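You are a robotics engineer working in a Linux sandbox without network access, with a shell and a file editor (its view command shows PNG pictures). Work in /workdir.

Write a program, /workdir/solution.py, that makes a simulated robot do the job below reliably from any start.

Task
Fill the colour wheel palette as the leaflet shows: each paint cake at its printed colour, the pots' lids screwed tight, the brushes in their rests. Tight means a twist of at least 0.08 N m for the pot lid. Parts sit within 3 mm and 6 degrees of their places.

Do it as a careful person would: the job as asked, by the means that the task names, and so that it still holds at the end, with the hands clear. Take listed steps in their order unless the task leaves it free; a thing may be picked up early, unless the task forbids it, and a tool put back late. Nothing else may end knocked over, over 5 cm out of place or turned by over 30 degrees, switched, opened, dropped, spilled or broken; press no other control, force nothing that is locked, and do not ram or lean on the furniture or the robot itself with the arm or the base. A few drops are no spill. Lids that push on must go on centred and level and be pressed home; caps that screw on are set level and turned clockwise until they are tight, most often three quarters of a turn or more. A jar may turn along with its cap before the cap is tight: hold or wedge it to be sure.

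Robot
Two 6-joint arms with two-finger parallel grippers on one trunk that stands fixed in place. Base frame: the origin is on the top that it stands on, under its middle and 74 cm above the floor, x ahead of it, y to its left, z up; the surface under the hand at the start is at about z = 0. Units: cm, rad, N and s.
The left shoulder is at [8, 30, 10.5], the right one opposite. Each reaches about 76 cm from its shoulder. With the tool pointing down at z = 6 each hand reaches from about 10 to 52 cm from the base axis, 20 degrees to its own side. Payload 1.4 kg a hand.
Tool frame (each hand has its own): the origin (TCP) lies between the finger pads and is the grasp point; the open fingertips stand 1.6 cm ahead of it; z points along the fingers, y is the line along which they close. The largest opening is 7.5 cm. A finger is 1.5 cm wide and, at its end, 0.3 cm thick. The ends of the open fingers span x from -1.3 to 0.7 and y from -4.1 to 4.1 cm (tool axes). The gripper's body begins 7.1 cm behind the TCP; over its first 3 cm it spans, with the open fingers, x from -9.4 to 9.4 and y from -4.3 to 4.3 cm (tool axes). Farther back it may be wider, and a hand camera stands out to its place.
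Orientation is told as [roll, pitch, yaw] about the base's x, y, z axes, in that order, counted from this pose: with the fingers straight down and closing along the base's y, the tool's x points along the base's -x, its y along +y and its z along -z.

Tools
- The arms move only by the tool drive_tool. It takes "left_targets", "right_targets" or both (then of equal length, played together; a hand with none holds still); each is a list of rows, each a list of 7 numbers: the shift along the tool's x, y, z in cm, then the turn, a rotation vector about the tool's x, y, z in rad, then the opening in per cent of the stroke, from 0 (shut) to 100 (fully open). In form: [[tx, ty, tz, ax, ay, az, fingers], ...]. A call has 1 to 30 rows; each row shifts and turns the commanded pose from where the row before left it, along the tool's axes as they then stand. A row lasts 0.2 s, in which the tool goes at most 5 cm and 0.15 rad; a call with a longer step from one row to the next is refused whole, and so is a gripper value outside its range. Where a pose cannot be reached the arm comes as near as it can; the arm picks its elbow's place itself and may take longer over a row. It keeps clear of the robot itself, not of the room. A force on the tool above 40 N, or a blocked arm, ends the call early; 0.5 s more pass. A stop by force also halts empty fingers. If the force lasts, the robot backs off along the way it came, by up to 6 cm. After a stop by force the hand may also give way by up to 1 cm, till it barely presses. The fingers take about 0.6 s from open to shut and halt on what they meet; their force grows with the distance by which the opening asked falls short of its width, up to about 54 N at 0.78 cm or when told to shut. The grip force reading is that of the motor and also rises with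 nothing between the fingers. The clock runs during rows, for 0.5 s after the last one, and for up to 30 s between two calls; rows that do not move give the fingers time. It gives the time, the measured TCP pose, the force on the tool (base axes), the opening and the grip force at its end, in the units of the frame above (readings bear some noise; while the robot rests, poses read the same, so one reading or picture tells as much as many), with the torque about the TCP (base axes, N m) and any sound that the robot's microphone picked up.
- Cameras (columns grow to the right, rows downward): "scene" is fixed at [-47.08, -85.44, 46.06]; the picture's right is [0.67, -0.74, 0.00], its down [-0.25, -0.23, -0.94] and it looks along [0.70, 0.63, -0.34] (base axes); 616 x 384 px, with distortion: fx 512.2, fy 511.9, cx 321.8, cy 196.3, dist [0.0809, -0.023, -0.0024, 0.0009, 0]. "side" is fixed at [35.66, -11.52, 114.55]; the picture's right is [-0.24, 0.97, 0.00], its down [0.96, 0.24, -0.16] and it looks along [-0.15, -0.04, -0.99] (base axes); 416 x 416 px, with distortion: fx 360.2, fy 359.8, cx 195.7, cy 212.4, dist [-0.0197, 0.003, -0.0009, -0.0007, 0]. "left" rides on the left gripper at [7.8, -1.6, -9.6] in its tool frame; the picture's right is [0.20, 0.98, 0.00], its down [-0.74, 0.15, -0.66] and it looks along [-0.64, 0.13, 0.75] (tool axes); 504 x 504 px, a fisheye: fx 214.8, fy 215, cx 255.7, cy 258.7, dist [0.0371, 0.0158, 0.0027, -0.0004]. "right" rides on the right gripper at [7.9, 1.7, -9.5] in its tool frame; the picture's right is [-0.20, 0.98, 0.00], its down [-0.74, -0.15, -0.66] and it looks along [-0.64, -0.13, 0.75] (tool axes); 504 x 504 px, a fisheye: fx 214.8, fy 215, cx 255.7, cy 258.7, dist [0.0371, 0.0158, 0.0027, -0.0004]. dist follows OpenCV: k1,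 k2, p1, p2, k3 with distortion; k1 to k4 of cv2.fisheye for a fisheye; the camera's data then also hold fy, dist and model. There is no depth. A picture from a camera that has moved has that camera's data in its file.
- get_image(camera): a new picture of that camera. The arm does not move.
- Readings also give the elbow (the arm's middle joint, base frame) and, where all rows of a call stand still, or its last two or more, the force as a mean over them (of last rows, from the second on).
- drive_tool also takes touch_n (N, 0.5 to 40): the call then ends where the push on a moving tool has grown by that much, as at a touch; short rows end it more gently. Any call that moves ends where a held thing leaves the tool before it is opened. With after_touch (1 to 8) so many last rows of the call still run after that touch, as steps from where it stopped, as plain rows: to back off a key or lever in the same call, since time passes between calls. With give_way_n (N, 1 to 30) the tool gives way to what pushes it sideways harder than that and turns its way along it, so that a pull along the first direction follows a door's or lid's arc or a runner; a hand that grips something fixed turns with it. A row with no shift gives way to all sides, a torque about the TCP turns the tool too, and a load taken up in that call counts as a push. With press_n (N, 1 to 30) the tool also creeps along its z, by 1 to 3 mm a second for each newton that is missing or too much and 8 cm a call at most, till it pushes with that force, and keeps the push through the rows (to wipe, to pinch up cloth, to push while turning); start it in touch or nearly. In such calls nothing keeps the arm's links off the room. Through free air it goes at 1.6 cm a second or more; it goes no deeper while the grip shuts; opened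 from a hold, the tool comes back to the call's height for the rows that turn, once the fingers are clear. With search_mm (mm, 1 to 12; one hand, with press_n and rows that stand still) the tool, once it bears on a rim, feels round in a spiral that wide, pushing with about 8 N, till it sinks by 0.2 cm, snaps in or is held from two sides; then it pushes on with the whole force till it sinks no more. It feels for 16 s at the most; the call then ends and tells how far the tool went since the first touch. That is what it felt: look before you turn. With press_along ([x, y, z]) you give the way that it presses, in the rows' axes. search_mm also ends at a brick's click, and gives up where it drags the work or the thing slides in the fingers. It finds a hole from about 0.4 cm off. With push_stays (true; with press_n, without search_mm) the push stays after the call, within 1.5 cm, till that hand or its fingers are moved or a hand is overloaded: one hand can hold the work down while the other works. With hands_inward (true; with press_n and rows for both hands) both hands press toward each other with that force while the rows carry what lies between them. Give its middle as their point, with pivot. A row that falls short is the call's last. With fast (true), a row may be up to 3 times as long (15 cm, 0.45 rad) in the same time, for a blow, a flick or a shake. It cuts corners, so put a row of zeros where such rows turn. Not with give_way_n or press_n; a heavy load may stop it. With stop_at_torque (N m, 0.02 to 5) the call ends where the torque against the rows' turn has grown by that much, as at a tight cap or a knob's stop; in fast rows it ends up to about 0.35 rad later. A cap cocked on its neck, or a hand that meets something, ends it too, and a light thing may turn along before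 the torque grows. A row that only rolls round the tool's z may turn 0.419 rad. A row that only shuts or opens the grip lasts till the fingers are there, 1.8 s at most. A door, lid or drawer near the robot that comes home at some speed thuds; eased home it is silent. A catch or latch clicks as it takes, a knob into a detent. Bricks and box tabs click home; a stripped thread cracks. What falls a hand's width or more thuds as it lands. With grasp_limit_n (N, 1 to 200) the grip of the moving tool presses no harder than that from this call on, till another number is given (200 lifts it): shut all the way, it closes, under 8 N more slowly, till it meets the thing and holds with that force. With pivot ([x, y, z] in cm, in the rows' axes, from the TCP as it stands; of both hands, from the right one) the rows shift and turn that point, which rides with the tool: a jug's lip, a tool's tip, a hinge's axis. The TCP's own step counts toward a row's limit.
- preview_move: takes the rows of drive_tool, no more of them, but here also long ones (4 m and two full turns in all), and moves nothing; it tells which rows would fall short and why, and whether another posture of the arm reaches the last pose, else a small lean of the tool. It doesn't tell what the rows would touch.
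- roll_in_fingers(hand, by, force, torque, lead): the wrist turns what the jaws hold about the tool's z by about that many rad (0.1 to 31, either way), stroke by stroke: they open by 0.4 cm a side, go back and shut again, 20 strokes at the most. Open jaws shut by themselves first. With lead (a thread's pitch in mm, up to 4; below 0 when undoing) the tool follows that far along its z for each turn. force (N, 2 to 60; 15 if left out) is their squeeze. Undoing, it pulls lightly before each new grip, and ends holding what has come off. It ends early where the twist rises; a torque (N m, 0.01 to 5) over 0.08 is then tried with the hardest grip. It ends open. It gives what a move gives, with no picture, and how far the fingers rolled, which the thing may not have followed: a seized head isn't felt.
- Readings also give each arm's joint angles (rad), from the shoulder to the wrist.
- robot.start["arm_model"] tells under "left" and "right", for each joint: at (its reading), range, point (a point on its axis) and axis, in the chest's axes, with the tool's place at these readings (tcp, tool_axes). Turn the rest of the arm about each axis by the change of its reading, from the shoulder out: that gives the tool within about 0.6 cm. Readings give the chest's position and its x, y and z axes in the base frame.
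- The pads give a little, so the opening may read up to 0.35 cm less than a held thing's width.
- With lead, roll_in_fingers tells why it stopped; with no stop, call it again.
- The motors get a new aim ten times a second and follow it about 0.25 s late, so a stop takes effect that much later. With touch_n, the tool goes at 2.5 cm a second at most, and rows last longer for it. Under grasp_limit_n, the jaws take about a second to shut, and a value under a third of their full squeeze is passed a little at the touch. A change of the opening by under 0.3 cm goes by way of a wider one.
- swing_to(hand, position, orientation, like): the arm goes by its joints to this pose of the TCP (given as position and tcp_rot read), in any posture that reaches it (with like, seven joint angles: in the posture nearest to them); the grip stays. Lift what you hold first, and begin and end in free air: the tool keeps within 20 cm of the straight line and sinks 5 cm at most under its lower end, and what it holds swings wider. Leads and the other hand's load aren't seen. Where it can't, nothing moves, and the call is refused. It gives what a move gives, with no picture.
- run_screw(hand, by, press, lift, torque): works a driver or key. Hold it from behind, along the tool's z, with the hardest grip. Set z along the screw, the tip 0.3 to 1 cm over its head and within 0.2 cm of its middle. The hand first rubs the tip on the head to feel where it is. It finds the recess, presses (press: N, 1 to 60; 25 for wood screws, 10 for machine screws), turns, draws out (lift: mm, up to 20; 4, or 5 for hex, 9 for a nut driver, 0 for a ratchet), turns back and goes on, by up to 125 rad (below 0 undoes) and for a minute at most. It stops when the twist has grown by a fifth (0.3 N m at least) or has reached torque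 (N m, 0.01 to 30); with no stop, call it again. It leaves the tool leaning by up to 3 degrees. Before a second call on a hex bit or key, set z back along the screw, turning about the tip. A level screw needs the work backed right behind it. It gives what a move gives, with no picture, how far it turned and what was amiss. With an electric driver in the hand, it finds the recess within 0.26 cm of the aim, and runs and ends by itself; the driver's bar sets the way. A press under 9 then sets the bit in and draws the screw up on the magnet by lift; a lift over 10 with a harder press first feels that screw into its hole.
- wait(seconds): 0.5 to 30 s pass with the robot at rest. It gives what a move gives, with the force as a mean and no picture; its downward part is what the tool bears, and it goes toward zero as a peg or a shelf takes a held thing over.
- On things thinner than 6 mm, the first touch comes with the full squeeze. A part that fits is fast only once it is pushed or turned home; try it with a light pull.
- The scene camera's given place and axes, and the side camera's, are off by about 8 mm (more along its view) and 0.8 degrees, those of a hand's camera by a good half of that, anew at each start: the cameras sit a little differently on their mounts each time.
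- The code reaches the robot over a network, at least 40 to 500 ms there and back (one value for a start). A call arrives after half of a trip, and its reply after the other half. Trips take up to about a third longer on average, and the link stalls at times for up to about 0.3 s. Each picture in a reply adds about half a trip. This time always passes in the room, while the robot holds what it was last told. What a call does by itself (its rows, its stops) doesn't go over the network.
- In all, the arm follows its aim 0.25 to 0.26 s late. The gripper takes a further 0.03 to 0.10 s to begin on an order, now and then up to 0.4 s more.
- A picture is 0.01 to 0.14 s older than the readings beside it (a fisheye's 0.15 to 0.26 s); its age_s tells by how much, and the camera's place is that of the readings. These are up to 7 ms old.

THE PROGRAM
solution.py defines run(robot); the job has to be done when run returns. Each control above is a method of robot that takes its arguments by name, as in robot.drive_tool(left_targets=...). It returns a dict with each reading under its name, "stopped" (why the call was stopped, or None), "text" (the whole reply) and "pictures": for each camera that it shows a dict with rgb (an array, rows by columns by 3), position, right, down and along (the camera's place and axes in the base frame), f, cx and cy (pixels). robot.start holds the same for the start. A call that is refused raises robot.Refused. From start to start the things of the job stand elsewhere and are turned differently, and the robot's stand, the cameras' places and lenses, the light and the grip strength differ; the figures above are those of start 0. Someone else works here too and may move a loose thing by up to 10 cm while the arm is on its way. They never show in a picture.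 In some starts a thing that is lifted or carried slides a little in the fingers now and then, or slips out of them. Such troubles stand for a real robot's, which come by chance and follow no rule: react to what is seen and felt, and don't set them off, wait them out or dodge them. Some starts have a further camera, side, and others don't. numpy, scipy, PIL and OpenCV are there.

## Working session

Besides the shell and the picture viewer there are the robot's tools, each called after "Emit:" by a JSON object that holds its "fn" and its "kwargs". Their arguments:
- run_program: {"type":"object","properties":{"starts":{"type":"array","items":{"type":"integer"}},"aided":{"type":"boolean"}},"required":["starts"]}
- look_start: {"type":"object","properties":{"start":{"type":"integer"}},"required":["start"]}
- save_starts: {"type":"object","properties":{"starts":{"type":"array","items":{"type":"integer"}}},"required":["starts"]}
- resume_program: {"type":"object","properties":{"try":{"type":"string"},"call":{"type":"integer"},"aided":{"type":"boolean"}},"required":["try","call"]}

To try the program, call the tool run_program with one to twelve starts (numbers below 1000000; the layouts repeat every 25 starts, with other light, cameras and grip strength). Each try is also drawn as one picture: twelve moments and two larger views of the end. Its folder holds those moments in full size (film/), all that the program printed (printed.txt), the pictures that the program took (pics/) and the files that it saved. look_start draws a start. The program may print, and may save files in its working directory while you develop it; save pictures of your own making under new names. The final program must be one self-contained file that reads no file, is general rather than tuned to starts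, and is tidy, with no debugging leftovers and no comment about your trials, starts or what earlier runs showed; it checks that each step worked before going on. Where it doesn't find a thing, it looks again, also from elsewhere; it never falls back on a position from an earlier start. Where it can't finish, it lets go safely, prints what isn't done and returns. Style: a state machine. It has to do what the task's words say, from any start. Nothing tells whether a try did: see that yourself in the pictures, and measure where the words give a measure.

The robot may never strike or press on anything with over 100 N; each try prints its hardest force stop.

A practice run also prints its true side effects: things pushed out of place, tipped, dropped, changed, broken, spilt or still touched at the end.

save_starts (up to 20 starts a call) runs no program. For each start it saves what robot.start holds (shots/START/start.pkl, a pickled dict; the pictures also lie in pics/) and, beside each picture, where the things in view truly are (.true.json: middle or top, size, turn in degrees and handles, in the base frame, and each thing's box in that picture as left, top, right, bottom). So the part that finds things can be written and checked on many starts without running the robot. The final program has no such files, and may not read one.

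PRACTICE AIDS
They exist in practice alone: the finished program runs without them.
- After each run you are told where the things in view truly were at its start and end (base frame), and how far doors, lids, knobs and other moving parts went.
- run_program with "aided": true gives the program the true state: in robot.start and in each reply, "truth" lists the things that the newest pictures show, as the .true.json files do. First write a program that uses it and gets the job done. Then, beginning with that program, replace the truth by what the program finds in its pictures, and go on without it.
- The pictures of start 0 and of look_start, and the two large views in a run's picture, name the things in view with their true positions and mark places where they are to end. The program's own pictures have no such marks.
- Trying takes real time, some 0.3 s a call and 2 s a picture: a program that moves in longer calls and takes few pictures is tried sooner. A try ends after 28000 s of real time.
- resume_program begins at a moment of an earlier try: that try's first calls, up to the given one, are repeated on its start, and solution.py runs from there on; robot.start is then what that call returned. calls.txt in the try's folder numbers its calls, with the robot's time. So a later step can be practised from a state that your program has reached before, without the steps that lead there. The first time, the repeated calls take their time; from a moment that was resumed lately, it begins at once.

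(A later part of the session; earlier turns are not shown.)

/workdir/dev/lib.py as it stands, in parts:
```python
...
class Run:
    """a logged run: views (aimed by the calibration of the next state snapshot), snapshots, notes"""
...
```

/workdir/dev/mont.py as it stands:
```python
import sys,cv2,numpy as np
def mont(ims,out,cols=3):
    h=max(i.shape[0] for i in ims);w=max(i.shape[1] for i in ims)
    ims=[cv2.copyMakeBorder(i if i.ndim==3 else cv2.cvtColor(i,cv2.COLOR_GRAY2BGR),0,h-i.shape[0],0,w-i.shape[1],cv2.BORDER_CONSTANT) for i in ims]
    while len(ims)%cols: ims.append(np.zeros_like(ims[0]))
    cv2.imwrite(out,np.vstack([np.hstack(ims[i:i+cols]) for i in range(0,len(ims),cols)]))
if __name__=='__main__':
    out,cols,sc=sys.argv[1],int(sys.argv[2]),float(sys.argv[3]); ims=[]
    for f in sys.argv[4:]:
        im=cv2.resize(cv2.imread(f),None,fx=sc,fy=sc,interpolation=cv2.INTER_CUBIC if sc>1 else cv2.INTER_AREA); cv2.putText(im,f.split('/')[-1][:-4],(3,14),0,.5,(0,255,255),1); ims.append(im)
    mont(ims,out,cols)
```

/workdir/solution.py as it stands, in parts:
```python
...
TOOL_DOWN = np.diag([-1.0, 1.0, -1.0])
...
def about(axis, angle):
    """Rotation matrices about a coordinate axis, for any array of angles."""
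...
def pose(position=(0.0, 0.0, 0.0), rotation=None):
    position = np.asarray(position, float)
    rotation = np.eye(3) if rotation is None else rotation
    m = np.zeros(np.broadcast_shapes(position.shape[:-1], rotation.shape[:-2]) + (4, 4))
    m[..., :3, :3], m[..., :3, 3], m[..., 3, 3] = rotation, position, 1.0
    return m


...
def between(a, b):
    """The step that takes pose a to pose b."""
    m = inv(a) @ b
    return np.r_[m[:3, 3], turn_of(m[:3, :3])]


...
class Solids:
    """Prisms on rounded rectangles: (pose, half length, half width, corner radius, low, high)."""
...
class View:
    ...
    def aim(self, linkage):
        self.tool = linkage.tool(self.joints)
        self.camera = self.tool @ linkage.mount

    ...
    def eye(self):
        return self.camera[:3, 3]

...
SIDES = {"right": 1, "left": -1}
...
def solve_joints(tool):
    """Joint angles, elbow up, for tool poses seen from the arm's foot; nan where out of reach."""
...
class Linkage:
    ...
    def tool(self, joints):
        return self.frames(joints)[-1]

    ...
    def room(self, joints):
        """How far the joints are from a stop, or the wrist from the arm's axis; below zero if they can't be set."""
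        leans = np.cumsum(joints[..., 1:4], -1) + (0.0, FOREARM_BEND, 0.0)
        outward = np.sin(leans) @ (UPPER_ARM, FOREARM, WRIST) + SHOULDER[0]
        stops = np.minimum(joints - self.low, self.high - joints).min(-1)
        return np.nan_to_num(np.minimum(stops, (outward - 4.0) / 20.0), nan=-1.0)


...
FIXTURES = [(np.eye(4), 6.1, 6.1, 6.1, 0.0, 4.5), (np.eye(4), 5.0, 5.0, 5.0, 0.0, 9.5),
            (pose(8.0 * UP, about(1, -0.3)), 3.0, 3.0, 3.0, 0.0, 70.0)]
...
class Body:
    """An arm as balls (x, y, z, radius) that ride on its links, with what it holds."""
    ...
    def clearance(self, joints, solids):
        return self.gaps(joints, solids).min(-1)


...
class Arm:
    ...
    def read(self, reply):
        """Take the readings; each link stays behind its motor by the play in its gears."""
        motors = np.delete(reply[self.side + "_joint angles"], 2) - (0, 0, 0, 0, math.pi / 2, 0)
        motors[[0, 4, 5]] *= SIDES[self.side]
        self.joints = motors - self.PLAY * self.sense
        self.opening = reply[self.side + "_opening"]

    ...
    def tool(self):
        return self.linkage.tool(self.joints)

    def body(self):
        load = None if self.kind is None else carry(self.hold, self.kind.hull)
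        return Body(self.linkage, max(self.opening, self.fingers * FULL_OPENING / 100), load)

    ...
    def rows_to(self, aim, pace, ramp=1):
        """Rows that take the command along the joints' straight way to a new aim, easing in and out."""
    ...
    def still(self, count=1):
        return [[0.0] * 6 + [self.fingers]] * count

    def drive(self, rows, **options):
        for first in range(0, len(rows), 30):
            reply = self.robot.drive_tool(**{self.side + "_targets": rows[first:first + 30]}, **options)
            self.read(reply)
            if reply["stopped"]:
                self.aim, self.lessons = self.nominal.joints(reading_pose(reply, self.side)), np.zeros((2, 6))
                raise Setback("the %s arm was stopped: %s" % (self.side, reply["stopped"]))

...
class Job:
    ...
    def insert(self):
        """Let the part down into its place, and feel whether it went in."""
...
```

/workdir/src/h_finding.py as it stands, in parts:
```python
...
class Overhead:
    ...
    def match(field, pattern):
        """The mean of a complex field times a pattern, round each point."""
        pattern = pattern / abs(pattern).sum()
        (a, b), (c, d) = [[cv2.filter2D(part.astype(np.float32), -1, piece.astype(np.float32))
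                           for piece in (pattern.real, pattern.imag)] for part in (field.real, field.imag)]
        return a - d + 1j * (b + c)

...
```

View /workdir/runs/011_start100/film.png

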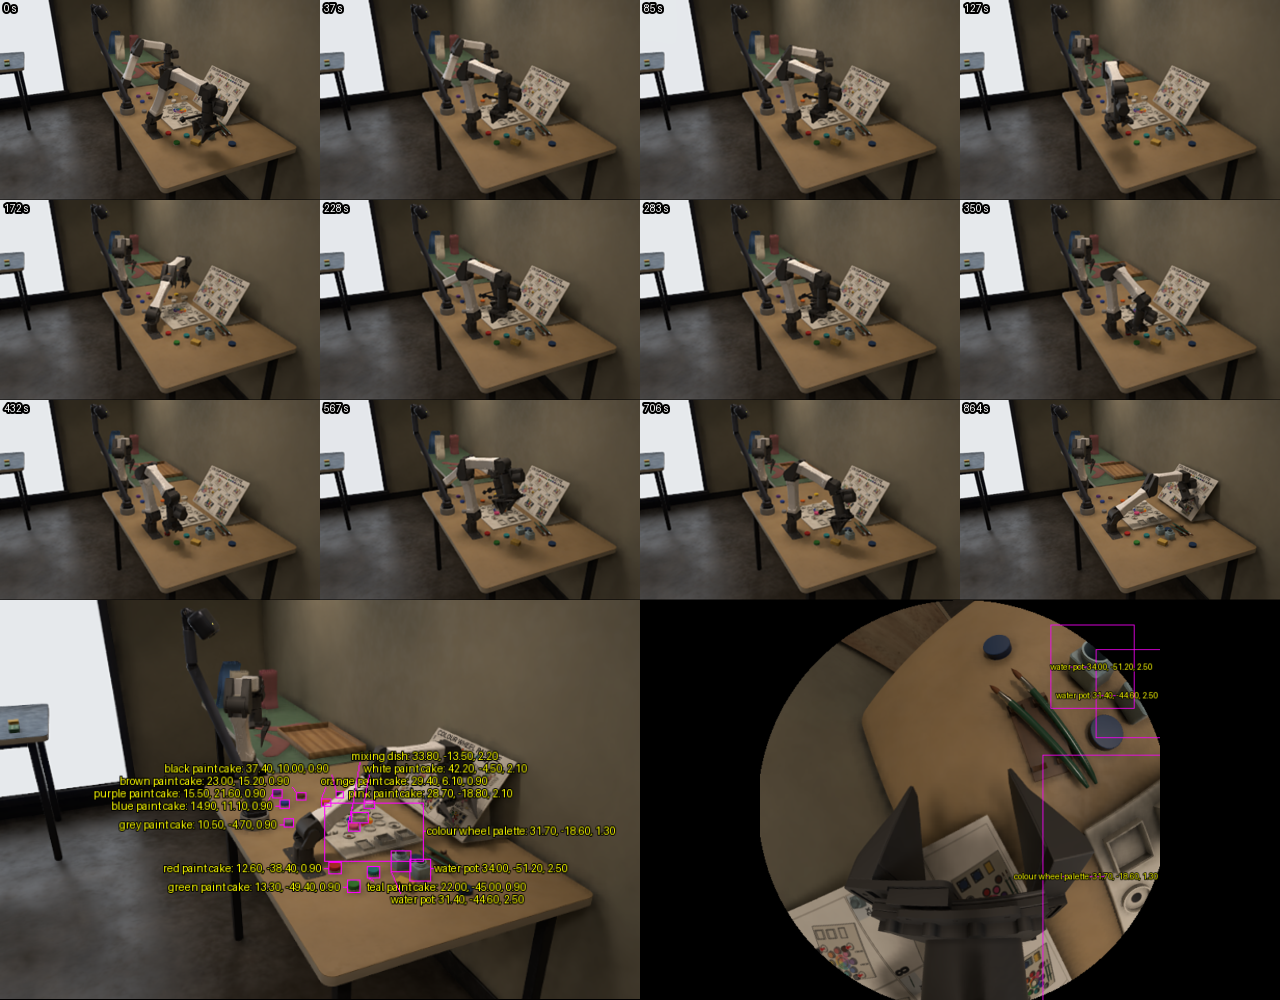

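```bash
cd /workdir/dev; cat > t.py <<'E'
from lib import *
import re
for name in ('011_start100','011_start101','011_start119','011_start120'):
  R=Run(name);print(name);prev={'left':0,'right':0};k=0
  for d in R.notes:
    e=d['aim']-d['q'];r=R.calls[d['n']][2];t=r['text'].split('\n')[0]
    odd=not re.match(r'^(Done|ran|played)',t,re.I)
    if abs(e).max()>0.04 and prev[d['side']]<=0.04 or d['n']<3:
        print(d['n'],d['side'],d['q0'],d['q'],e,r['text'][:330].replace('\n',' | '));k+=1
        if k>7: break
    prev[d['side']]=abs(e).max()
E
python t.py
```

```text
011_start100
1 right [-1.091  0.387  1.393  1.361  0.009 -1.073] [ 0.498 -0.137  1.837  1.239 -0.008 -0.002] [ 0.009 -0.012  0.01  -0.01  -0.005  0.015] time_s: 4.2 | left_position: [39.73, 29.41, 11.43] | left_tcp_rot: [-0.012, 0.012, 0.003] | left_wrist_force: [0.2, 0.5, 0.1] | left_mean force: [-0.08, -0.21, 0.32] | left_ft_torque: [-0.02, 0.0, 0.02] | left_opening: 7.5 | left_gripper_force: 0.1 | left_joint angles: [0.01, 0.438, 0.0, 1.333, 1.382, 1.559, 0.014] | left_elbow: [19.2, 29.89, 34.
70 left [-0.319 -0.369  2.434  0.818 -0.085 -0.281] [-1.12   1.079  0.455  1.284 -0.015 -0.07 ] [-0.006  0.044 -0.057  0.036  0.011  0.011] time_s: 228.2 | left_position: [28.84, -17.79, 5.63] | left_tcp_rot: [-0.01, -0.321, -1.052] | left_wrist_force: [0.3, 0.3, 0.4] | left_mean force: [-1.78, 3.8, -0.64] | left_ft_torque: [0.01, -0.06, 0.07] | left_opening: 3.46 | left_gripper_force: 15.9 | left_joint angles: [1.122, 1.08, 0.0, 0.454, 1.286, 1.583, 0.068] | left_elbow: [17.0, 7.2, 
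164 left [-1.123  0.938  0.812  1.021 -0.02  -0.052] [-1.123  0.952  0.666  1.143 -0.019 -0.052] [ 0.004  0.04  -0.045  0.034  0.009 -0.005] time_s: 333.6 | left_position: [29.13, -17.79, 6.72] | left_tcp_rot: [-0.005, -0.38, -1.063] | left_wrist_force: [-3.6, 7.3, -2.1] | left_ft_torque: [-0.04, -0.05, 0.02] | left_opening: 4.37 | left_gripper_force: 0.1 | left_joint angles: [1.121, 0.953, 0.0, 0.665, 1.145, 1.587, 0.054] | left_elbow: [16.2, 8.82, 25.81] | right_position: [14.65, -4
167 right [-1.006 -0.226  1.959  1.406 -0.003 -0.005] [-1.085 -0.275  2.306  1.248 -0.034  0.361] [-0.024 -0.016  0.099 -0.063 -0.037  0.113] time_s: 342.9 | left_position: [15.16, 44.2, 14.49] | left_tcp_rot: [-0.005, -0.021, 0.995] | left_wrist_force: [1.6, 1.8, 1.3] | left_ft_torque: [0.09, 0.07, 0.02] | left_opening: 4.37 | left_gripper_force: 0.1 | left_joint angles: [-1.002, -0.243, 0.0, 1.955, 1.408, 1.566, -0.007] | left_elbow: [3.69, 26.39, 36.1] | right_position: [13.56, -39.
011_start101
1 right [-1.089  0.391  1.388  1.368  0.009 -1.075] [ 0.504 -0.139  1.837  1.241 -0.02   0.009] [ 0.003 -0.01   0.01  -0.012  0.007  0.005] time_s: 4.2 | left_position: [39.79, 29.35, 11.59] | left_tcp_rot: [-0.014, 0.01, 0.003] | left_wrist_force: [0.0, 0.1, -0.8] | left_mean force: [0.1, -0.25, -0.18] | left_ft_torque: [-0.01, -0.03, 0.02] | left_opening: 7.5 | left_gripper_force: 0.1 | left_joint angles: [0.01, 0.44, 0.0, 1.325, 1.388, 1.557, 0.016] | left_elbow: [19.19, 29.9, 34.
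18 left [-0.71   0.355  1.364  0.819  0.069 -0.601] [-0.918  0.847  0.505  1.27  -0.098  0.657] [-0.011  0.044 -0.057  0.039 -0.017  0.012] time_s: 39.5 | left_position: [41.66, -9.58, 16.82] | left_tcp_rot: [0.407, -0.344, -1.622] | left_wrist_force: [-3.6, 7.1, -3.3] | left_mean force: [-3.8, 5.5, -3.04] | left_ft_torque: [-0.12, 0.0, 0.05] | left_opening: 7.5 | left_gripper_force: 0.2 | left_joint angles: [0.92, 0.848, 0.0, 0.504, 1.272, 1.672, -0.658] | left_elbow: [19.22, 12.71,
117 right [ 0.804  1.013  0.586  1.228 -0.062 -0.042] [ 0.804  1.074  0.387  1.33  -0.064 -0.042] [ 0.004 -0.012  0.077 -0.021 -0.004  0.005] time_s: 254.8 | left_position: [14.85, 44.17, 13.84] | left_tcp_rot: [0.009, 0.009, 0.995] | left_wrist_force: [0.5, 0.4, -0.3] | left_ft_torque: [-0.02, -0.04, 0.02] | left_opening: 7.5 | left_gripper_force: 0.0 | left_joint angles: [-1.002, -0.223, 0.0, 1.972, 1.403, 1.58, -0.007] | left_elbow: [3.88, 26.7, 36.2] | right_position: [42.0, 8.9, 7
120 right [ 0.7    0.966  0.573  1.192 -0.336 -0.494] [ 0.801  1.051  0.5    1.276 -0.05  -0.044] [ 0.008  0.041 -0.05   0.029  0.015  0.01 ] time_s: 262.5 | left_position: [14.83, 44.14, 13.85] | left_tcp_rot: [0.009, 0.009, 0.995] | left_wrist_force: [0.3, 0.4, 0.6] | left_mean force: [0.53, 0.44, -0.27] | left_ft_torque: [0.02, -0.03, 0.0] | left_opening: 7.5 | left_gripper_force: 0.0 | left_joint angles: [-1.002, -0.223, 0.0, 1.972, 1.403, 1.58, -0.007] | left_elbow: [3.88, 26.7, 3
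125 right [ 0.801  0.999  0.736  1.11  -0.05  -0.057] [ 0.801  1.013  0.608  1.216 -0.049 -0.057] [ 0.004  0.033 -0.047  0.029  0.005 -0.005] time_s: 270.7 | left_position: [14.83, 44.14, 13.85] | left_tcp_rot: [0.009, 0.009, 0.995] | left_wrist_force: [-0.8, 1.0, 0.0] | left_ft_torque: [0.01, -0.05, 0.06] | left_opening: 7.5 | left_gripper_force: 0.1 | left_joint angles: [-1.002, -0.225, 0.0, 1.972, 1.403, 1.58, -0.007] | left_elbow: [3.88, 26.7, 36.2] | right_position: [41.88, 7.86, 
433 right [ 0.041  0.414  1.495  1.288 -0.027 -0.601] [ 0.041  0.434  1.51   1.278 -0.027 -0.601] [-0.003  0.023  0.035 -0.043 -0.013 -0.007] time_s: 709.0 | left_position: [14.79, 43.87, 14.3] | left_tcp_rot: [0.01, -0.007, 1.02] | left_wrist_force: [0.4, 0.6, -0.2] | left_ft_torque: [0.01, -0.01, -0.03] | left_opening: 6.17 | left_gripper_force: 0.1 | left_joint angles: [-1.0, -0.248, 0.0, 1.969, 1.414, 1.581, 0.019] | left_elbow: [3.61, 26.21, 36.09] | right_position: [38.65, -30.76
011_start119
1 right [-1.091  0.387  1.393  1.361  0.01  -1.072] [ 0.491 -0.13   1.835  1.238 -0.004 -0.004] [ 0.016 -0.019  0.012 -0.009 -0.009  0.017] time_s: 4.3 | left_position: [39.76, 29.49, 11.39] | left_tcp_rot: [-0.009, 0.01, 0.005] | left_wrist_force: [0.1, -0.4, -0.5] | left_mean force: [-0.04, -0.22, 0.06] | left_ft_torque: [-0.01, 0.0, 0.02] | left_opening: 7.5 | left_gripper_force: 0.1 | left_joint angles: [0.009, 0.438, 0.0, 1.333, 1.381, 1.562, 0.014] | left_elbow: [19.2, 29.9, 34
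72 left [-0.033  0.749  0.743  1.215  0.107 -1.464] [-2.33   0.624  0.739  1.342 -0.002 -1.02 ] [ 0.062 -0.138  0.637 -0.554 -0.422  1.977] time_s: 252.3 | left_position: [-29.81, -2.57, 20.08] | left_tcp_rot: [-0.377, -0.228, -1.265] | left_wrist_force: [-2.3, -1.9, 2.6] | left_ft_torque: [0.12, -0.06, 0.01] | left_opening: 7.5 | left_gripper_force: 0.1 | left_joint angles: [2.328, 0.623, 0.0, 0.74, 1.34, 1.576, 1.018] | left_elbow: [-6.0, 17.41, 31.91] | left hand out of reach, app
146 right [-0.886 -0.057  2.278  0.712 -0.014 -0.419] [-0.886 -0.057  2.284  0.717 -0.015 -0.439] [-0.006 -0.017 -0.006  0.04   0.008 -0.012] time_s: 435.4 | left_position: [-39.03, 5.71, 39.21] | left_tcp_rot: [-0.887, 0.349, -0.682] | left_wrist_force: [-0.5, 0.3, -0.7] | left_ft_torque: [0.01, -0.01, 0.02] | left_opening: 7.5 | left_gripper_force: 0.1 | left_joint angles: [2.587, 0.377, 0.0, 0.7, 1.133, 1.62, 2.046] | left_elbow: [-3.99, 23.79, 35.09] | right_position: [20.05, -49.9
148 right [-0.883 -0.057  2.284  0.719 -0.014 -0.439] [-0.883 -0.095  2.24   0.808 -0.014 -0.439] [-0.006 -0.022 -0.037  0.046  0.007 -0.009] time_s: 438.4 | left_position: [-39.03, 5.71, 39.21] | left_tcp_rot: [-0.887, 0.349, -0.682] | left_wrist_force: [-1.7, 0.1, 0.6] | left_ft_torque: [-0.02, 0.0, -0.02] | left_opening: 7.5 | left_gripper_force: 0.1 | left_joint angles: [2.587, 0.377, 0.0, 0.7, 1.133, 1.62, 2.046] | left_elbow: [-3.99, 23.79, 35.09] | right_position: [19.81, -49.58
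180 left [-0.532  0.104  1.816  1.067 -0.124 -1.222] [-0.143  0.119  1.779  1.155  0.231 -1.452] [-0.025  0.024 -0.057  0.017  0.004 -0.03 ] time_s: 492.6 | left_position: [36.24, 17.5, 11.99] | left_tcp_rot: [-0.113, 0.221, 1.29] | left_wrist_force: [-3.8, -0.3, -1.6] | left_mean force: [-3.97, -0.06, -1.84] | left_ft_torque: [0.04, -0.08, -0.05] | left_opening: 7.5 | left_gripper_force: 0.1 | left_joint angles: [0.141, 0.12, 0.0, 1.778, 1.157, 1.337, 1.454] | left_elbow: [11.11, 29.
192 left [-0.995  0.1    1.79   1.227  0.195 -1.202] [ 0.093  0.533  1.294  0.759 -0.044 -1.625] [-0.029  0.024 -0.062  0.006 -0.024 -0.028] time_s: 533.5 | left_position: [59.75, 31.51, 12.32] | left_tcp_rot: [-0.557, -0.011, 1.739] | left_wrist_force: [-5.2, -1.2, -1.4] | left_mean force: [-5.81, -0.46, -1.4] | left_ft_torque: [0.0, 0.04, -0.09] | left_opening: 7.5 | left_gripper_force: 0.1 | left_joint angles: [-0.096, 0.534, 0.0, 1.293, 0.757, 1.618, 1.627] | left_elbow: [21.4, 31
201 left [0.669 0.715 0.973 1.306 0.268 0.173] [-0.735  0.151  1.947  0.691  0.024 -0.057] [-0.025  0.042 -0.037 -0.005 -0.027 -0.008] time_s: 574.7 | left_position: [31.05, 6.48, 5.35] | left_tcp_rot: [-0.044, -0.349, -0.673] | left_wrist_force: [-0.7, 0.6, 1.4] | left_mean force: [0.41, 0.3, 1.64] | left_ft_torque: [0.0, 0.08, -0.06] | left_opening: 4.7 | left_gripper_force: 0.1 | left_joint angles: [0.737, 0.152, 0.0, 1.948, 0.689, 1.55, 0.059] | left_elbow: [10.5, 25.99, 36.
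208 left [-0.728  0.158  2.081  0.487  0.049 -0.095] [-0.724  0.118  2.066  0.576  0.054 -0.095] [-0.019  0.002 -0.058  0.018 -0.011 -0.008] time_s: 586.1 | left_position: [30.19, 6.8, 3.71] | left_tcp_rot: [-0.089, -0.375, -0.625] | left_wrist_force: [-1.4, -0.4, -2.6] | left_ft_torque: [-0.03, -0.08, -0.02] | left_opening: 3.47 | left_gripper_force: 17.5 | left_joint angles: [0.726, 0.117, 0.0, 2.065, 0.578, 1.52, 0.096] | left_elbow: [9.81, 26.61, 36.7] | right_position: [14.89, -4
011_start120
1 right [ 0.01   0.435  1.283  1.426 -0.012  0.012] [ 0.501 -0.139  1.844  1.238  0.     0.002] [ 0.006 -0.01   0.003 -0.009  0.013 -0.014] time_s: 2.6 | left_position: [39.68, 29.4, 10.88] | left_tcp_rot: [-0.012, 0.012, 0.005] | left_wrist_force: [0.9, 0.6, 0.4] | left_mean force: [0.07, 0.13, 0.23] | left_ft_torque: [0.0, -0.02, 0.02] | left_opening: 7.49 | left_gripper_force: 0.1 | left_joint angles: [0.009, 0.438, 0.0, 1.356, 1.361, 1.559, 0.014] | left_elbow: [19.19, 29.89, 34.
67 right [-0.304  0.598  0.97   1.224  0.006  1.124] [-1.075  0.94   0.622  1.389 -0.077  1.665] [-0.001  0.026 -0.021  0.04  -0.015  0.018] time_s: 227.1 | left_position: [15.35, 44.51, 14.11] | left_tcp_rot: [0.0, -0.012, 1.002] | left_wrist_force: [0.0, 0.9, -1.8] | left_mean force: [-0.11, 0.82, -1.11] | left_ft_torque: [-0.05, -0.03, -0.01] | left_opening: 7.49 | left_gripper_force: 0.1 | left_joint angles: [-1.0, -0.222, 0.0, 1.955, 1.395, 1.571, 0.002] | left_elbow: [4.0, 26.8,
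91 left [-1.007  0.902  0.832  1.033 -0.04  -0.132] [-1.002  0.886  0.882  0.992 -0.019 -0.079] [ 0.008 -0.041  0.027 -0.026  0.016  0.014] time_s: 288.3 | left_position: [34.3, -14.31, 4.38] | left_tcp_rot: [-0.015, -0.384, -0.918] | left_wrist_force: [4.2, -8.7, 1.5] | left_ft_torque: [0.03, 0.01, 0.05] | left_opening: 3.43 | left_gripper_force: 19.6 | left_joint angles: [1.0, 0.885, 0.0, 0.883, 0.99, 1.587, 0.077] | left_elbow: [18.09, 11.09, 27.21] | right_position: [14.97, -44.1
96 left [-1.002  0.875  0.896  0.976  0.008 -0.035] [-1.002  0.875  0.896  0.976  0.008 -0.036] [ 0.005 -0.04   0.012 -0.009  0.006 -0.005] time_s: 293.6 | left_position: [34.18, -14.54, 4.61] | left_tcp_rot: [-0.026, -0.396, -0.958] | left_wrist_force: [0.0, 0.1, -1.7] | left_ft_torque: [-0.04, -0.04, -0.05] | left_opening: 3.43 | left_gripper_force: 19.4 | left_joint angles: [1.0, 0.874, 0.0, 0.897, 0.974, 1.56, 0.038] | left_elbow: [18.02, 11.3, 27.5] | right_position: [14.95, -44
162 left [ 0.385  0.598  1.231  1.352  0.198 -0.83 ] [-0.082  0.537  1.256  1.361  0.315 -0.26 ] [-0.019 -0.045  0.023  0.01   0.024  0.006] time_s: 399.2 | left_position: [41.5, 20.73, 10.9] | left_tcp_rot: [-0.304, 0.093, 0.164] | left_wrist_force: [5.4, -0.4, 1.2] | left_mean force: [5.86, -0.05, 1.2] | left_ft_torque: [0.05, 0.01, 0.08] | left_opening: 7.46 | left_gripper_force: 0.1 | left_joint angles: [0.084, 0.536, 0.0, 1.257, 1.363, 1.253, 0.258] | left_elbow: [21.4, 28.7, 33.
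189 left [-0.037  0.502  1.657  0.451 -0.034 -0.059] [-0.033  0.495  1.659  0.457 -0.001 -0.025] [-0.008 -0.041  0.012  0.014  0.018  0.006] time_s: 480.7 | left_position: [52.62, 28.28, 2.38] | left_tcp_rot: [-0.014, -0.53, -0.009] | left_wrist_force: [2.4, -0.6, -1.7] | left_ft_torque: [0.04, -0.04, 0.05] | left_opening: 6.68 | left_gripper_force: 0.0 | left_joint angles: [0.035, 0.494, 0.0, 1.66, 0.459, 1.569, 0.023] | left_elbow: [20.51, 29.51, 33.81] | right_position: [14.9, -44.
193 left [-0.026  0.495  1.659  0.454  0.032  0.005] [-0.024  0.469  1.586  0.541  0.032  0.007] [-0.005 -0.042 -0.007  0.013  0.01   0.001] time_s: 486.2 | left_position: [53.1, 28.24, 5.26] | left_tcp_rot: [-0.029, -0.548, -0.037] | left_wrist_force: [-0.2, 0.1, -3.2] | left_ft_torque: [-0.02, -0.03, 0.07] | left_opening: 5.32 | left_gripper_force: 19.2 | left_joint angles: [0.026, 0.468, 0.0, 1.585, 0.543, 1.536, -0.009] | left_elbow: [19.92, 29.62, 34.08] | right_position: [14.91,
213 left [-1.096  0.743  1.165  0.651  0.125  0.071] [-1.117  0.706  1.247  0.59   0.042 -0.042] [-0.018 -0.046  0.018 -0.009 -0.033 -0.019] time_s: 511.4 | left_position: [28.86, -18.92, 4.74] | left_tcp_rot: [-0.066, -0.597, -1.066] | left_wrist_force: [2.6, -6.1, 1.4] | left_ft_torque: [0.05, 0.05, -0.03] | left_opening: 5.32 | left_gripper_force: 18.7 | left_joint angles: [1.119, 0.705, 0.0, 1.248, 0.588, 1.532, 0.044] | left_elbow: [14.4, 12.8, 30.61] | right_position: [14.91, -4
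```

```bash
cd /workdir/dev; cat > t.py <<'E'
from lib import *
import re
def extra(r): return [l for l in r['text'].split('\n') if not re.match(r'^(time_s|left_|right_|chest|sound|truth)',l)]
for name in ('011_start100','011_start101','011_start119','011_start120'):
  R=Run(name);print(name);k=0
  for d in R.notes:
    r=R.calls[d['n']][2];x=extra(r)
    if x:
        k+=1
        if k<7: print(d['n'],d['side'],d['q0'],d['q'],d['aim'],' | '.join(x)[:420])
  print(k)
print(r.keys())
E
python t.py; grep -l swing_to /workdir/runs/*/solution.py
```

```text
011_start100
1 right [-1.091  0.387  1.393  1.361  0.009 -1.073] [ 0.498 -0.137  1.837  1.239 -0.008 -0.002] [ 0.507 -0.15   1.848  1.229 -0.013  0.013] right joints allow a turn about the tool's z of: [2.094, -2.094]
3 right [ 0.498 -0.137  1.837  1.239 -0.008 -0.002] [ 0.326 -0.09   1.776  1.387 -0.139  0.145] [ 0.32  -0.08   1.76   1.396 -0.154  0.159] right joints allow a turn about the tool's z of: [1.92, -2.443]
5 right [ 0.326 -0.09   1.776  1.387 -0.139  0.145] [-0.831 -0.959  2.552  1.129 -0.657  0.938] [-0.843 -0.958  2.565  1.118 -0.683  0.935] right joints allow a turn about the tool's z of: [0.349, -1.396]
7 right [-0.831 -0.959  2.552  1.129 -0.657  0.938] [-0.761 -0.036  1.696  1.403 -0.412  1.097] [-0.757 -0.024  1.679  1.413 -0.399  1.1  ] right joints allow a turn about the tool's z of: [0.873, -3.316]
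9 right [-0.761 -0.036  1.696  1.403 -0.412  1.097] [ 0.019 -0.442  2.273  0.615 -0.439  1.27 ] [ 0.026 -0.446  2.288  0.593 -0.456  1.279] right joints allow a turn about the tool's z of: [0.698, -3.491]
12 right [ 0.019 -0.442  2.273  0.615 -0.439  1.27 ] [ 1.26  -0.58   2.385  1.082  0.26  -1.262] [ 1.266 -0.586  2.399  1.095  0.277 -1.277] right joints allow a turn about the tool's z of: [3.84, -0.698]
301
011_start101
1 right [-1.089  0.391  1.388  1.368  0.009 -1.075] [ 0.504 -0.139  1.837  1.241 -0.02   0.009] [ 0.507 -0.15   1.848  1.229 -0.013  0.013] right joints allow a turn about the tool's z of: [2.094, -2.269]
3 right [ 0.504 -0.139  1.837  1.241 -0.02   0.009] [ 0.154 -0.127  1.832  1.238  0.     0.002] [ 0.143 -0.118  1.822  1.235  0.013 -0.013] right joints allow a turn about the tool's z of: [2.094, -2.094]
5 right [ 0.154 -0.127  1.832  1.238  0.     0.002] [ 0.132 -0.062  1.687  1.198 -0.041 -0.132] [ 0.124 -0.053  1.671  1.188 -0.057 -0.141] right joints allow a turn about the tool's z of: [2.269, -1.92]
7 right [ 0.132 -0.062  1.687  1.198 -0.041 -0.132] [ 0.208  0.755  0.711  1.445 -0.39   1.113] [ 0.216  0.773  0.704  1.449 -0.408  1.122] right joints allow a turn about the tool's z of: [0.873, -0.175]
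9 right [ 0.208  0.755  0.711  1.445 -0.39   1.113] [-0.103 -0.748  2.432  0.691 -0.117  1.516] [-0.105 -0.745  2.44   0.668 -0.101  1.531] right joints allow a turn about the tool's z of: [0.349, -3.84]
11 right [-0.103 -0.748  2.432  0.691 -0.117  1.516] [-0.771 -0.036  1.701  1.399 -0.409  1.079] [-0.771 -0.024  1.679  1.413 -0.425  1.074] right joints allow a turn about the tool's z of: [0.873, -3.316]
340
011_start119
1 right [-1.091  0.387  1.393  1.361  0.01  -1.072] [ 0.491 -0.13   1.835  1.238 -0.004 -0.004] [ 0.507 -0.15   1.848  1.229 -0.013  0.013] right joints allow a turn about the tool's z of: [2.094, -2.094]
3 right [ 0.491 -0.13   1.835  1.238 -0.004 -0.004] [ 0.561 -0.133  1.795  1.067  0.192  0.189] [ 0.57  -0.149  1.783  1.052  0.205  0.2  ] right joints allow a turn about the tool's z of: [1.92, -2.443]
5 right [ 0.561 -0.133  1.795  1.067  0.192  0.189] [ 0.206  0.755  0.717  1.438 -0.392  1.109] [ 0.202  0.773  0.704  1.449 -0.408  1.122] right joints allow a turn about the tool's z of: [0.873, -0.175]
7 right [ 0.206  0.755  0.717  1.438 -0.392  1.109] [-0.555 -0.509  2.182  1.002 -0.631  1.136] [-0.575 -0.521  2.192  1.    -0.655  1.133] right joints allow a turn about the tool's z of: [0.873, -3.491]
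9 right [-0.555 -0.509  2.182  1.002 -0.631  1.136] [-0.267  0.226  1.551  1.302 -0.363  1.319] [-0.262  0.245  1.532  1.319 -0.351  1.329] right joints allow a turn about the tool's z of: [0.698, -3.491]
11 right [-0.267  0.226  1.551  1.302 -0.363  1.319] [ 0.45  -0.498  2.364  0.705  0.26   1.486] [ 0.464 -0.506  2.381  0.684  0.282  1.499] right joints allow a turn about the tool's z of: [0.524, -3.84]
132
011_start120
1 right [ 0.01   0.435  1.283  1.426 -0.012  0.012] [ 0.501 -0.139  1.844  1.238  0.     0.002] [ 0.507 -0.15   1.848  1.229  0.013 -0.013] right joints allow a turn about the tool's z of: [2.094, -2.094]
3 right [ 0.501 -0.139  1.844  1.238  0.     0.002] [ 0.328 -0.088  1.779  1.382 -0.139  0.141] [ 0.32  -0.08   1.76   1.396 -0.154  0.159] right joints allow a turn about the tool's z of: [1.92, -2.269]
5 right [ 0.328 -0.088  1.779  1.382 -0.139  0.141] [ 1.258 -0.587  2.392  1.081  0.26  -1.269] [ 1.266 -0.586  2.399  1.071  0.277 -1.277] right joints allow a turn about the tool's z of: [3.84, -0.698]
7 right [ 1.258 -0.587  2.392  1.081  0.26  -1.269] [ 1.002  0.181  1.53   1.368  0.318 -1.45 ] [ 0.99   0.203  1.507  1.381  0.338 -1.466] right joints allow a turn about the tool's z of: [3.665, -0.524]
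9 right [ 1.002  0.181  1.53   1.368  0.318 -1.45 ] [ 0.632 -0.006  1.936  1.013 -0.214 -1.773] [ 0.616 -0.022  1.943  1.005 -0.235 -1.787] right joints allow a turn about the tool's z of: [4.014, -0.175]
12 right [ 0.632 -0.006  1.936  1.013 -0.214 -1.773] [-0.572 -0.514  2.188  1.013 -0.639  1.113] [-0.575 -0.521  2.192  1.    -0.655  1.133] right joints allow a turn about the tool's z of: [0.873, -3.491]
364
dict_keys(['stopped', 'text', 'time_s', 'left_position', 'left_tcp_rot', 'left_wrist_force', 'left_mean force', 'left_ft_torque', 'left_opening', 'left_gripper_force', 'left_joint angles', 'left_elbow', 'right_position', 'right_tcp_rot', 'right_wrist_force', 'right_mean force', 'right_ft_torque', 'right_opening', 'right_gripper_force', 'right_joint angles', 'right_elbow', "right joints allow a turn about the tool's z of", 'chest position', 'chest axes', 'truth', 'pictures', 'real', 'at', 'n'])
```

```bash
cd /workdir/dev; cat > t.py <<'E'
from lib import *
import re
def extra(r): return [l for l in r['text'].split('\n') if not re.match(r'^(time_s|left_|right_|chest|sound|truth|\w+ joints allow)',l)]
for name in ('011_start100','011_start101','011_start119','011_start120'):
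  R=Run(name);print(name);k=0
  for d in R.notes:
    r=R.calls[d['n']][2];x=extra(r)
    if x:
        k+=1
        if k<5: print(d['n'],d['side'],d['q0'],d['q'],d['aim'],' | '.join(x)[:320])
  print(k)
R=Run('011_start100')
for d in R.notes:
    if d['side']=='right' and 55<d['n']<185: print(d['n'],d['q'],d['aim']-d['q'])
E
python t.py
```

```text
011_start100
167 right [-1.006 -0.226  1.959  1.406 -0.003 -0.005] [-1.085 -0.275  2.306  1.248 -0.034  0.361] [-1.108 -0.292  2.405  1.185 -0.071  0.475] right hand out of reach, approached as far as the arm can: row 6 (row 6: the arm would meet the robot's body; short by 1.4 cm and 0.087 rad)
177 right [-1.324 -0.446  2.134  1.217 -0.048  0.585] [-1.121 -0.268  2.317  1.22  -0.057  0.368] [-1.122 -0.257  2.43   1.158 -0.072  0.434] right hand out of reach, approached as far as the arm can: row 7 (row 7: the arm would meet the robot's body; short by 0.6 cm and 0.035 rad)
181 right [-1.125 -0.247  2.428  1.086 -0.051  0.42 ] [-1.101 -0.169  2.38   1.157 -0.034  0.312] [-1.091 -0.11   2.47   1.11  -0.057  0.371] right hand out of reach, approached as far as the arm can: row 3 (row 3: the arm would meet the robot's body; short by 0.3 cm and 0.035 rad)
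197 right [-1.365 -0.477  2.12   1.189 -0.076  0.631] [-1.262 -0.347  2.306  1.218 -0.066  0.493] [-1.207 -0.259  2.499  1.187 -0.056  0.515] right hand out of reach, approached as far as the arm can: row 5 (row 5: the arm would meet the robot's body; short by 0.4 cm and 0.017 rad)
12
011_start101
0
011_start119
72 left [-0.033  0.749  0.743  1.215  0.107 -1.464] [-2.33   0.624  0.739  1.342 -0.002 -1.02 ] [-2.269  0.486  1.376  0.788 -0.424  0.958] left hand out of reach, approached as far as the arm can: row 3 (row 3: the arm would meet the robot's body; short by 1.1 cm and 0.14 rad)
75 left [-2.33   0.624  0.739  1.342 -0.002 -1.02 ] [-2.596  0.388  0.706  1.143 -0.049 -2.042] [ 1.007 -0.204  1.973  1.389 -0.013  0.013] left hand out of reach, approached as far as the arm can: row 1 (row 1: joint 6 at its end (1 is at the shoulder); short by 2.0 cm and 0.087 rad)
137 right [ 0.48  -0.034  2.217  0.578  0.046 -0.06 ] [ 0.477 -0.069  2.165  0.652  0.045 -0.06 ] [ 0.48  -0.069  2.162  0.656  0.042 -0.058] stopped in row 4 (right hand): the held thing left the tool; the commanded pose is now the measured one
176 left [-2.531  0.568  0.303  1.353 -0.128 -2.042] [-2.534  0.564  0.278  1.344 -0.13  -2.046] [-2.528  0.576  0.31   1.347 -0.122 -2.035] left hand out of reach, approached as far as the arm can: row 1 (row 1: joint 6 at its end (1 is at the shoulder); short by 0.9 cm and 0.017 rad)
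4
011_start120
127 right [ 0.522  0.43   1.741  1.119 -0.137  0.57 ] [ 0.52   0.401  1.677  1.188 -0.135  0.565] [ 0.523  0.4    1.676  1.189 -0.138  0.564] stopped in row 4 (right hand): the held thing left the tool; the commanded pose is now the measured one
1
57 [-1.673 -0.399  2.196  1.42   0.117 -0.727] [-0.006 -0.004  0.015  0.006  0.018 -0.008]
59 [-1.685  0.781  0.875  1.407  0.031  0.296] [ 0.002  0.025 -0.019 -0.005 -0.017  0.012]
61 [-0.904  0.804  0.987  0.852 -0.402  1.042] [ 0.002 -0.025  0.011 -0.018 -0.014  0.012]
63 [-1.006 -0.226  1.959  1.406 -0.003 -0.005] [-0.    -0.009  0.014  0.007  0.016 -0.007]
167 [-1.085 -0.275  2.306  1.248 -0.034  0.361] [-0.024 -0.016  0.099 -0.063 -0.037  0.113]
169 [-1.099 -0.231  2.395  1.123 -0.037  0.345] [-0.023  0.017  0.095 -0.07  -0.032  0.105]
170 [-1.085 -0.228  2.404  1.114 -0.03   0.402] [-0.018  0.005  0.097 -0.067 -0.014  0.114]
171 [-1.033 -0.102  2.352  1.147 -0.013  0.363] [-0.02   0.027  0.074 -0.055 -0.023  0.095]
172 [-1.025 -0.228  2.406  1.098 -0.006  0.365] [-0.014 -0.001  0.092 -0.066 -0.014  0.11 ]
173 [-1.028 -0.228  2.408  1.093 -0.006  0.366] [-0.011 -0.001  0.09  -0.061 -0.014  0.109]
174 [-1.018 -0.256  2.272  1.228 -0.002  0.305] [-0.016 -0.008  0.061 -0.031 -0.011  0.09 ]
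175 [-1.324 -0.446  2.134  1.217 -0.048  0.585] [-0.034 -0.049  0.075 -0.034  0.014  0.101]
177 [-1.121 -0.268  2.317  1.22  -0.057  0.368] [-0.001  0.01   0.113 -0.062 -0.015  0.065]
179 [-1.121 -0.247  2.416  1.093 -0.055  0.383] [ 0.     0.025  0.111 -0.07  -0.009  0.094]
180 [-1.125 -0.247  2.428  1.086 -0.051  0.42 ] [-0.003  0.016  0.11  -0.069 -0.011  0.098]
181 [-1.101 -0.169  2.38   1.157 -0.034  0.312] [ 0.01   0.059  0.09  -0.048 -0.024  0.059]
182 [-1.105 -0.278  2.432  1.075 -0.029  0.467] [ 0.005  0.028  0.111 -0.067 -0.011  0.097]
183 [-1.111 -0.28   2.435  1.068 -0.029  0.473] [ 0.01   0.03   0.108 -0.06  -0.011  0.09 ]
184 [-1.109 -0.322  2.277  1.187 -0.029  0.453] [-0.     0.018  0.081 -0.028 -0.007  0.067]
```

```bash
cd /workdir; cut -c1-150 runs/011_start120/trace.txt | awk '$1>=108 && $1<=140' | grep -v "choose_part"; echo; cut -c1-150 runs/011_start119/trace.txt | awk '$1>=130 && $1<=140 || $1>=198 && $1<=215' | grep -v "choose_part"; cd dev; cat > t.py <<'E'
from lib import *
for name,ns in (('011_start120',range(122,129)),('011_start119',range(134,139))):
  R=Run(name)
  for n in ns:
    a,kw,r=R.calls[n]
    if a=='drive_tool': print(n,r['time_s'],[np.round(x,2).tolist() for x in kw['right_targets']][-1],len(kw['right_targets']),r['right_position'],r['right_opening'],r['right_gripper_force'],r['right_wrist_force'],[ (t['name'],t['centre']) for t in r['truth'] if t['name'][:3] in('red','pin')])
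E
python t.py
```

```text
108 307    palette [ 0.057  0.257 -0.062  0.003 -0.005 -0.006] 
108 307    verdict pink 0.8846153846153846 69 [-0.179  0.003  0.021 -0.011  0.051 -0.   ]
108 307    plan red right final True cost 2.9 pitch -10 [ 16.057 -37.294   0.848]
108 307 reach red left
111 316 grasp red right
113 320    settle [ 0.321 -0.06  -0.02 ] -> [ 0.036  0.061 -0.068 -0.003  0.007  0.111] 1
115 324    opening 3.43 [-0.032  0.    -0.046  0.     0.     0.   ]
115 324 carry red right
116 328 align red right
117 328    load [ 0.059 -0.037  0.017  0.001 -0.069  0.   ]
117 328    palette [-0.297  0.156  0.032  0.006 -0.     0.004] [ 0.168  0.08   1.346  0.001 -0.081 -0.007]
123 335    settle [-0.254 -0.184 -0.174] -> [ 0.009 -0.032 -0.042  0.006  0.019 -0.078] 5
124 335    load [ 0.016  0.084  0.234 -0.002 -0.169 -0.   ]
124 335    palette [ 0.073 -0.072  0.087  0.003 -0.002  0.001] [ 0.049  0.034  1.091 -0.004 -0.146 -0.079]
124 335 insert red right
125 338 release red right
127 340    !! Setback('the right arm was stopped: stopped in row 4 (right hand): the held thing left the tool; the commanded pose is now the measured 
127 340 recover red right
128 342    plan white right final True cost 2.8 pitch 10 [29.852  9.763  0.906]
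128 342 reach white right
130 346 grasp white right
134 352    settle [ 0.36  -0.076  0.785] -> [ 0.106 -0.06   0.441 -0.004 -0.007  0.084] 3
136 355    opening 3.46 [ 0.205  0.     0.453  0.    -0.     0.   ]
136 355 carry white right
137 360 align white right
138 360    load [ 0.307 -0.026 -0.038 -0.001  0.039 -0.   ]
138 360    palette [-0.011  0.028 -0.142  0.008  0.005 -0.001] [ 0.419  0.15   1.465  0.011  0.019 -0.003]

133 408    settle [-0.089  0.021  0.028] -> [ 0.013 -0.034 -0.048 -0.009 -0.002  0.042] 7
134 408    load [-0.048  0.003  0.033  0.002 -0.     0.   ]
134 408    palette [0.007 0.003 0.122 0.004 0.003 0.   ] [ 0.056 -0.023  0.923 -0.007 -0.001  0.041]
134 408 insert pink right
135 411 release pink right
137 414    !! Setback('the right arm was stopped: stopped in row 4 (right hand): the held thing left the tool; the commanded pose is now the measured 
137 414 recover pink right
138 415 search pink right
140 420    plan red right final True cost 2.6 pitch 10 [ 20.105 -49.506   0.834]
140 420 reach red right
198 562 search white left
200 568    plan white left final True cost 2.8 pitch 20 [31.662  5.808  0.902]
200 568 reach white left
202 575 grasp white left
206 583    settle [1.417 0.464 0.081] -> [ 1.195  0.128  0.308  0.033 -0.05  -0.058] 3
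208 586    opening 3.47 [ 0.705  0.     0.476  0.    -0.     0.   ]
208 586 carry white left
209 589 align white left
210 589    load [ 0.204 -0.017 -0.016  0.002  0.07   0.   ]
210 589    !! Setback('the palette is not to be made out')
210 589 recover white left
210 589 carry white left
211 593 align white left
212 593    load [ 0.061  0.014 -0.024  0.001  0.002  0.   ]
212 593    !! Setback('the palette is not to be made out')
212 593 recover white left
212 593 carry white left
213 596 align white left
214 596    load [ 0.077  0.01  -0.033  0.001 -0.001  0.   ]
214 596    !! Setback('the palette is not to be made out')
214 596 recover white left
214 596 carry white left
215 598 align white left
122 333.9 [0.0, 0.0, 0.0, 0.0, 0.0, 0.0, 0.0] 2 [29.19, -11.22, 4.19] 3.43 19.5 [2.5, 1.5, -1.3] [('red paint cake', [29.2, -12.2, 3.1]), ('pink paint cake', [34.2, -14.5, 2.1])]
123 334.9 [0.0, 0.0, 0.0, 0.0, 0.0, 0.0, 0.0] 2 [29.15, -11.24, 4.17] 3.43 19.0 [0.7, -0.4, -0.4] [('red paint cake', [29.2, -12.3, 3.1]), ('pink paint cake', [34.2, -14.5, 2.1])]
125 337.7 [0.0, 0.0, 0.0, 0.0, 0.0, 0.0, 0.0] 10 [29.19, -11.22, 3.14] 3.43 20.2 [-0.2, -0.5, 5.8] [('red paint cake', [29.2, -12.2, 2.3]), ('pink paint cake', [34.2, -14.5, 2.1])]
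126 338.7 [0.0, 0.0, 0.0, 0.0, 0.0, 0.0, 57.07] 2 [29.19, -11.21, 2.82] 4.38 7.4 [-1.4, -0.6, 3.2] [('red paint cake', [29.2, -12.2, 2.1]), ('pink paint cake', [34.2, -14.5, 2.1])]
127 340.1 [0.0, 0.0, 0.0, 0.0, 0.0, 0.0, 57.07] 4 [29.72, -11.0, 5.31] 4.23 0.1 [-0.1, -0.6, 1.0] [('red paint cake', [29.3, -12.2, 2.1]), ('pink paint cake', [34.2, -14.5, 2.1])]
128 341.5 [0.0, 0.0, 0.0, 0.0, 0.0, 0.0, 57.07] 4 [29.7, -11.07, 6.77] 4.23 0.1 [0.6, 0.5, -1.4] [('red paint cake', [29.3, -12.2, 2.1]), ('pink paint cake', [34.2, -14.5, 2.1])]
135 410.9 [0.0, 0.0, 0.0, 0.0, 0.0, 0.0, 0.0] 8 [32.34, -17.24, 3.93] 3.44 16.6 [-0.7, -1.2, 6.1] [('red paint cake', [20.7, -49.4, 0.9]), ('pink paint cake', [32.3, -17.5, 2.1])]
136 412.4 [0.0, 0.0, 0.0, 0.0, 0.0, 0.0, 57.2] 2 [32.49, -17.2, 3.73] 4.37 6.0 [0.0, -1.6, 2.3] [('red paint cake', [20.7, -49.4, 0.9]), ('pink paint cake', [32.3, -17.5, 2.1])]
137 413.8 [0.0, 0.0, 0.0, 0.0, 0.0, 0.0, 57.2] 4 [32.61, -17.21, 5.96] 4.26 0.0 [0.6, -0.2, 1.0] [('red paint cake', [20.7, -49.4, 0.9]), ('pink paint cake', [32.3, -17.5, 2.1])]
138 415.4 [0.0, 0.0, 0.0, 0.0, 0.0, 0.0, 57.2] 4 [32.67, -17.14, 7.32] 4.26 0.2 [0.3, 0.2, -2.6] [('red paint cake', [20.7, -49.4, 0.9]), ('pink paint cake', [32.3, -17.5, 2.1])]
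```

```bash
cd /workdir; cat > dev/x_sync.py <<'E'


def _prepare(job):
    import pickle
    robot=job.robot;out=[]
    def swing(arm):
        T=arm.nominal.tool(arm.aim);q=arm.aim*np.where([1,0,0,0,1,1],SIDES[arm.side],1)+(0,0,0,0,math.pi/2,0)
        t0=robot.t;q0=arm.joints
        r=robot.swing_to(hand=arm.side,position=T[:3,3].tolist(),orientation=Rotation.from_matrix(T[:3,:3]@TOOL_DOWN).as_euler('xyz').tolist(),like=np.insert(q,2,0).tolist())
        arm.read(r);_T('swing',robot.t-t0,arm.aim-q0,'->',arm.aim-arm.joints,r['stopped'],[l for l in r['text'].split('\n') if not l.startswith(('time','left','right_','chest','truth'))])
    def go():
        arm=job.arms['right'];L=arm.nominal;rng=np.random.default_rng(1)
        def P(s,r,z,p,roll=0,tilt=0): return solve_joints(pose(about(2,s)@(r,0,z),about(2,s)@about(1,-p)@TOOL_DOWN@about(0,tilt)@about(2,roll)))
        job.go(P(-0.9,50,14,0.2));swing(arm);swing(arm)
        for r,p in((52,.2),(45,.2),(35,.1),(22,0),(60,.6),(50,.5)):
            q=P(-0.9,r,9,p)
            if not L.room(q)>0: continue
            job.go(q);_T('at',r,p,q,arm.aim-arm.joints)
            for k in range(3):
                arm.drive(arm.still(3));_T('  still',arm.aim-arm.joints)
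            for j in(1,2,3):
                for d in(.06,-.06):
                    a=arm.aim.copy();a[j]+=d;arm.drive(arm.rows_to(a,1.2)+arm.still());_T('  j',j,d,arm.aim-arm.joints)
        job.go(P(0,28,22,0.1));swing(arm)
        r=robot.preview_move(right_targets=[[0,0,1,0,0,0,100]]);_T(r['text'],list(r))
        H=arm.aim;body=Body(L,7.5);fx=Solids(FIXTURES)
        while len(out)<900:
            kind=len(out)%3;roll=rng.uniform(-2,2);tilt=rng.uniform(-.3,.3)*(rng.random()<.3)
            if kind==0:
                s=rng.uniform(-1.5,.3);b=P(s,rng.uniform(5,14),rng.uniform(1.5,16),rng.uniform(-.6,.3),roll,tilt);a=P(s,26,rng.uniform(6,16),0.1,roll)
            else:
                s=rng.uniform(1.2,2.1);r=rng.uniform(18,50);z=rng.uniform(2,20);p=rng.uniform(-.2,.8);b=P(s,r,z,p,roll,tilt)
                a=P(s,14,20,0,roll) if kind==1 and s>1.5 else b+np.eye(6)[0]*(.6-s)
            if not(L.room(a)>.03 and L.room(b)>.03 and L.room(np.linspace(a,b,20)).min()>.03) or body.clearance(b,fx)>1: continue
            Q=np.r_[np.linspace(H,a,8),np.linspace(a,b,24)[1:]];T=L.tool(Q)
            try: r=robot._r.preview_move(right_targets=[[*map(float,between(x,y)),100.] for x,y in zip(T,T[1:])])
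            except robot.Refused as e: _T(e);continue
            out.append((kind,Q,r['text']))
        pickle.dump(out,open('probe.pkl','wb'))
    job.run=go
E
cat src/[a-z]_*.py dev/x_sync.py dev/hooks.py > solution.py
```

```text
(no output)
```

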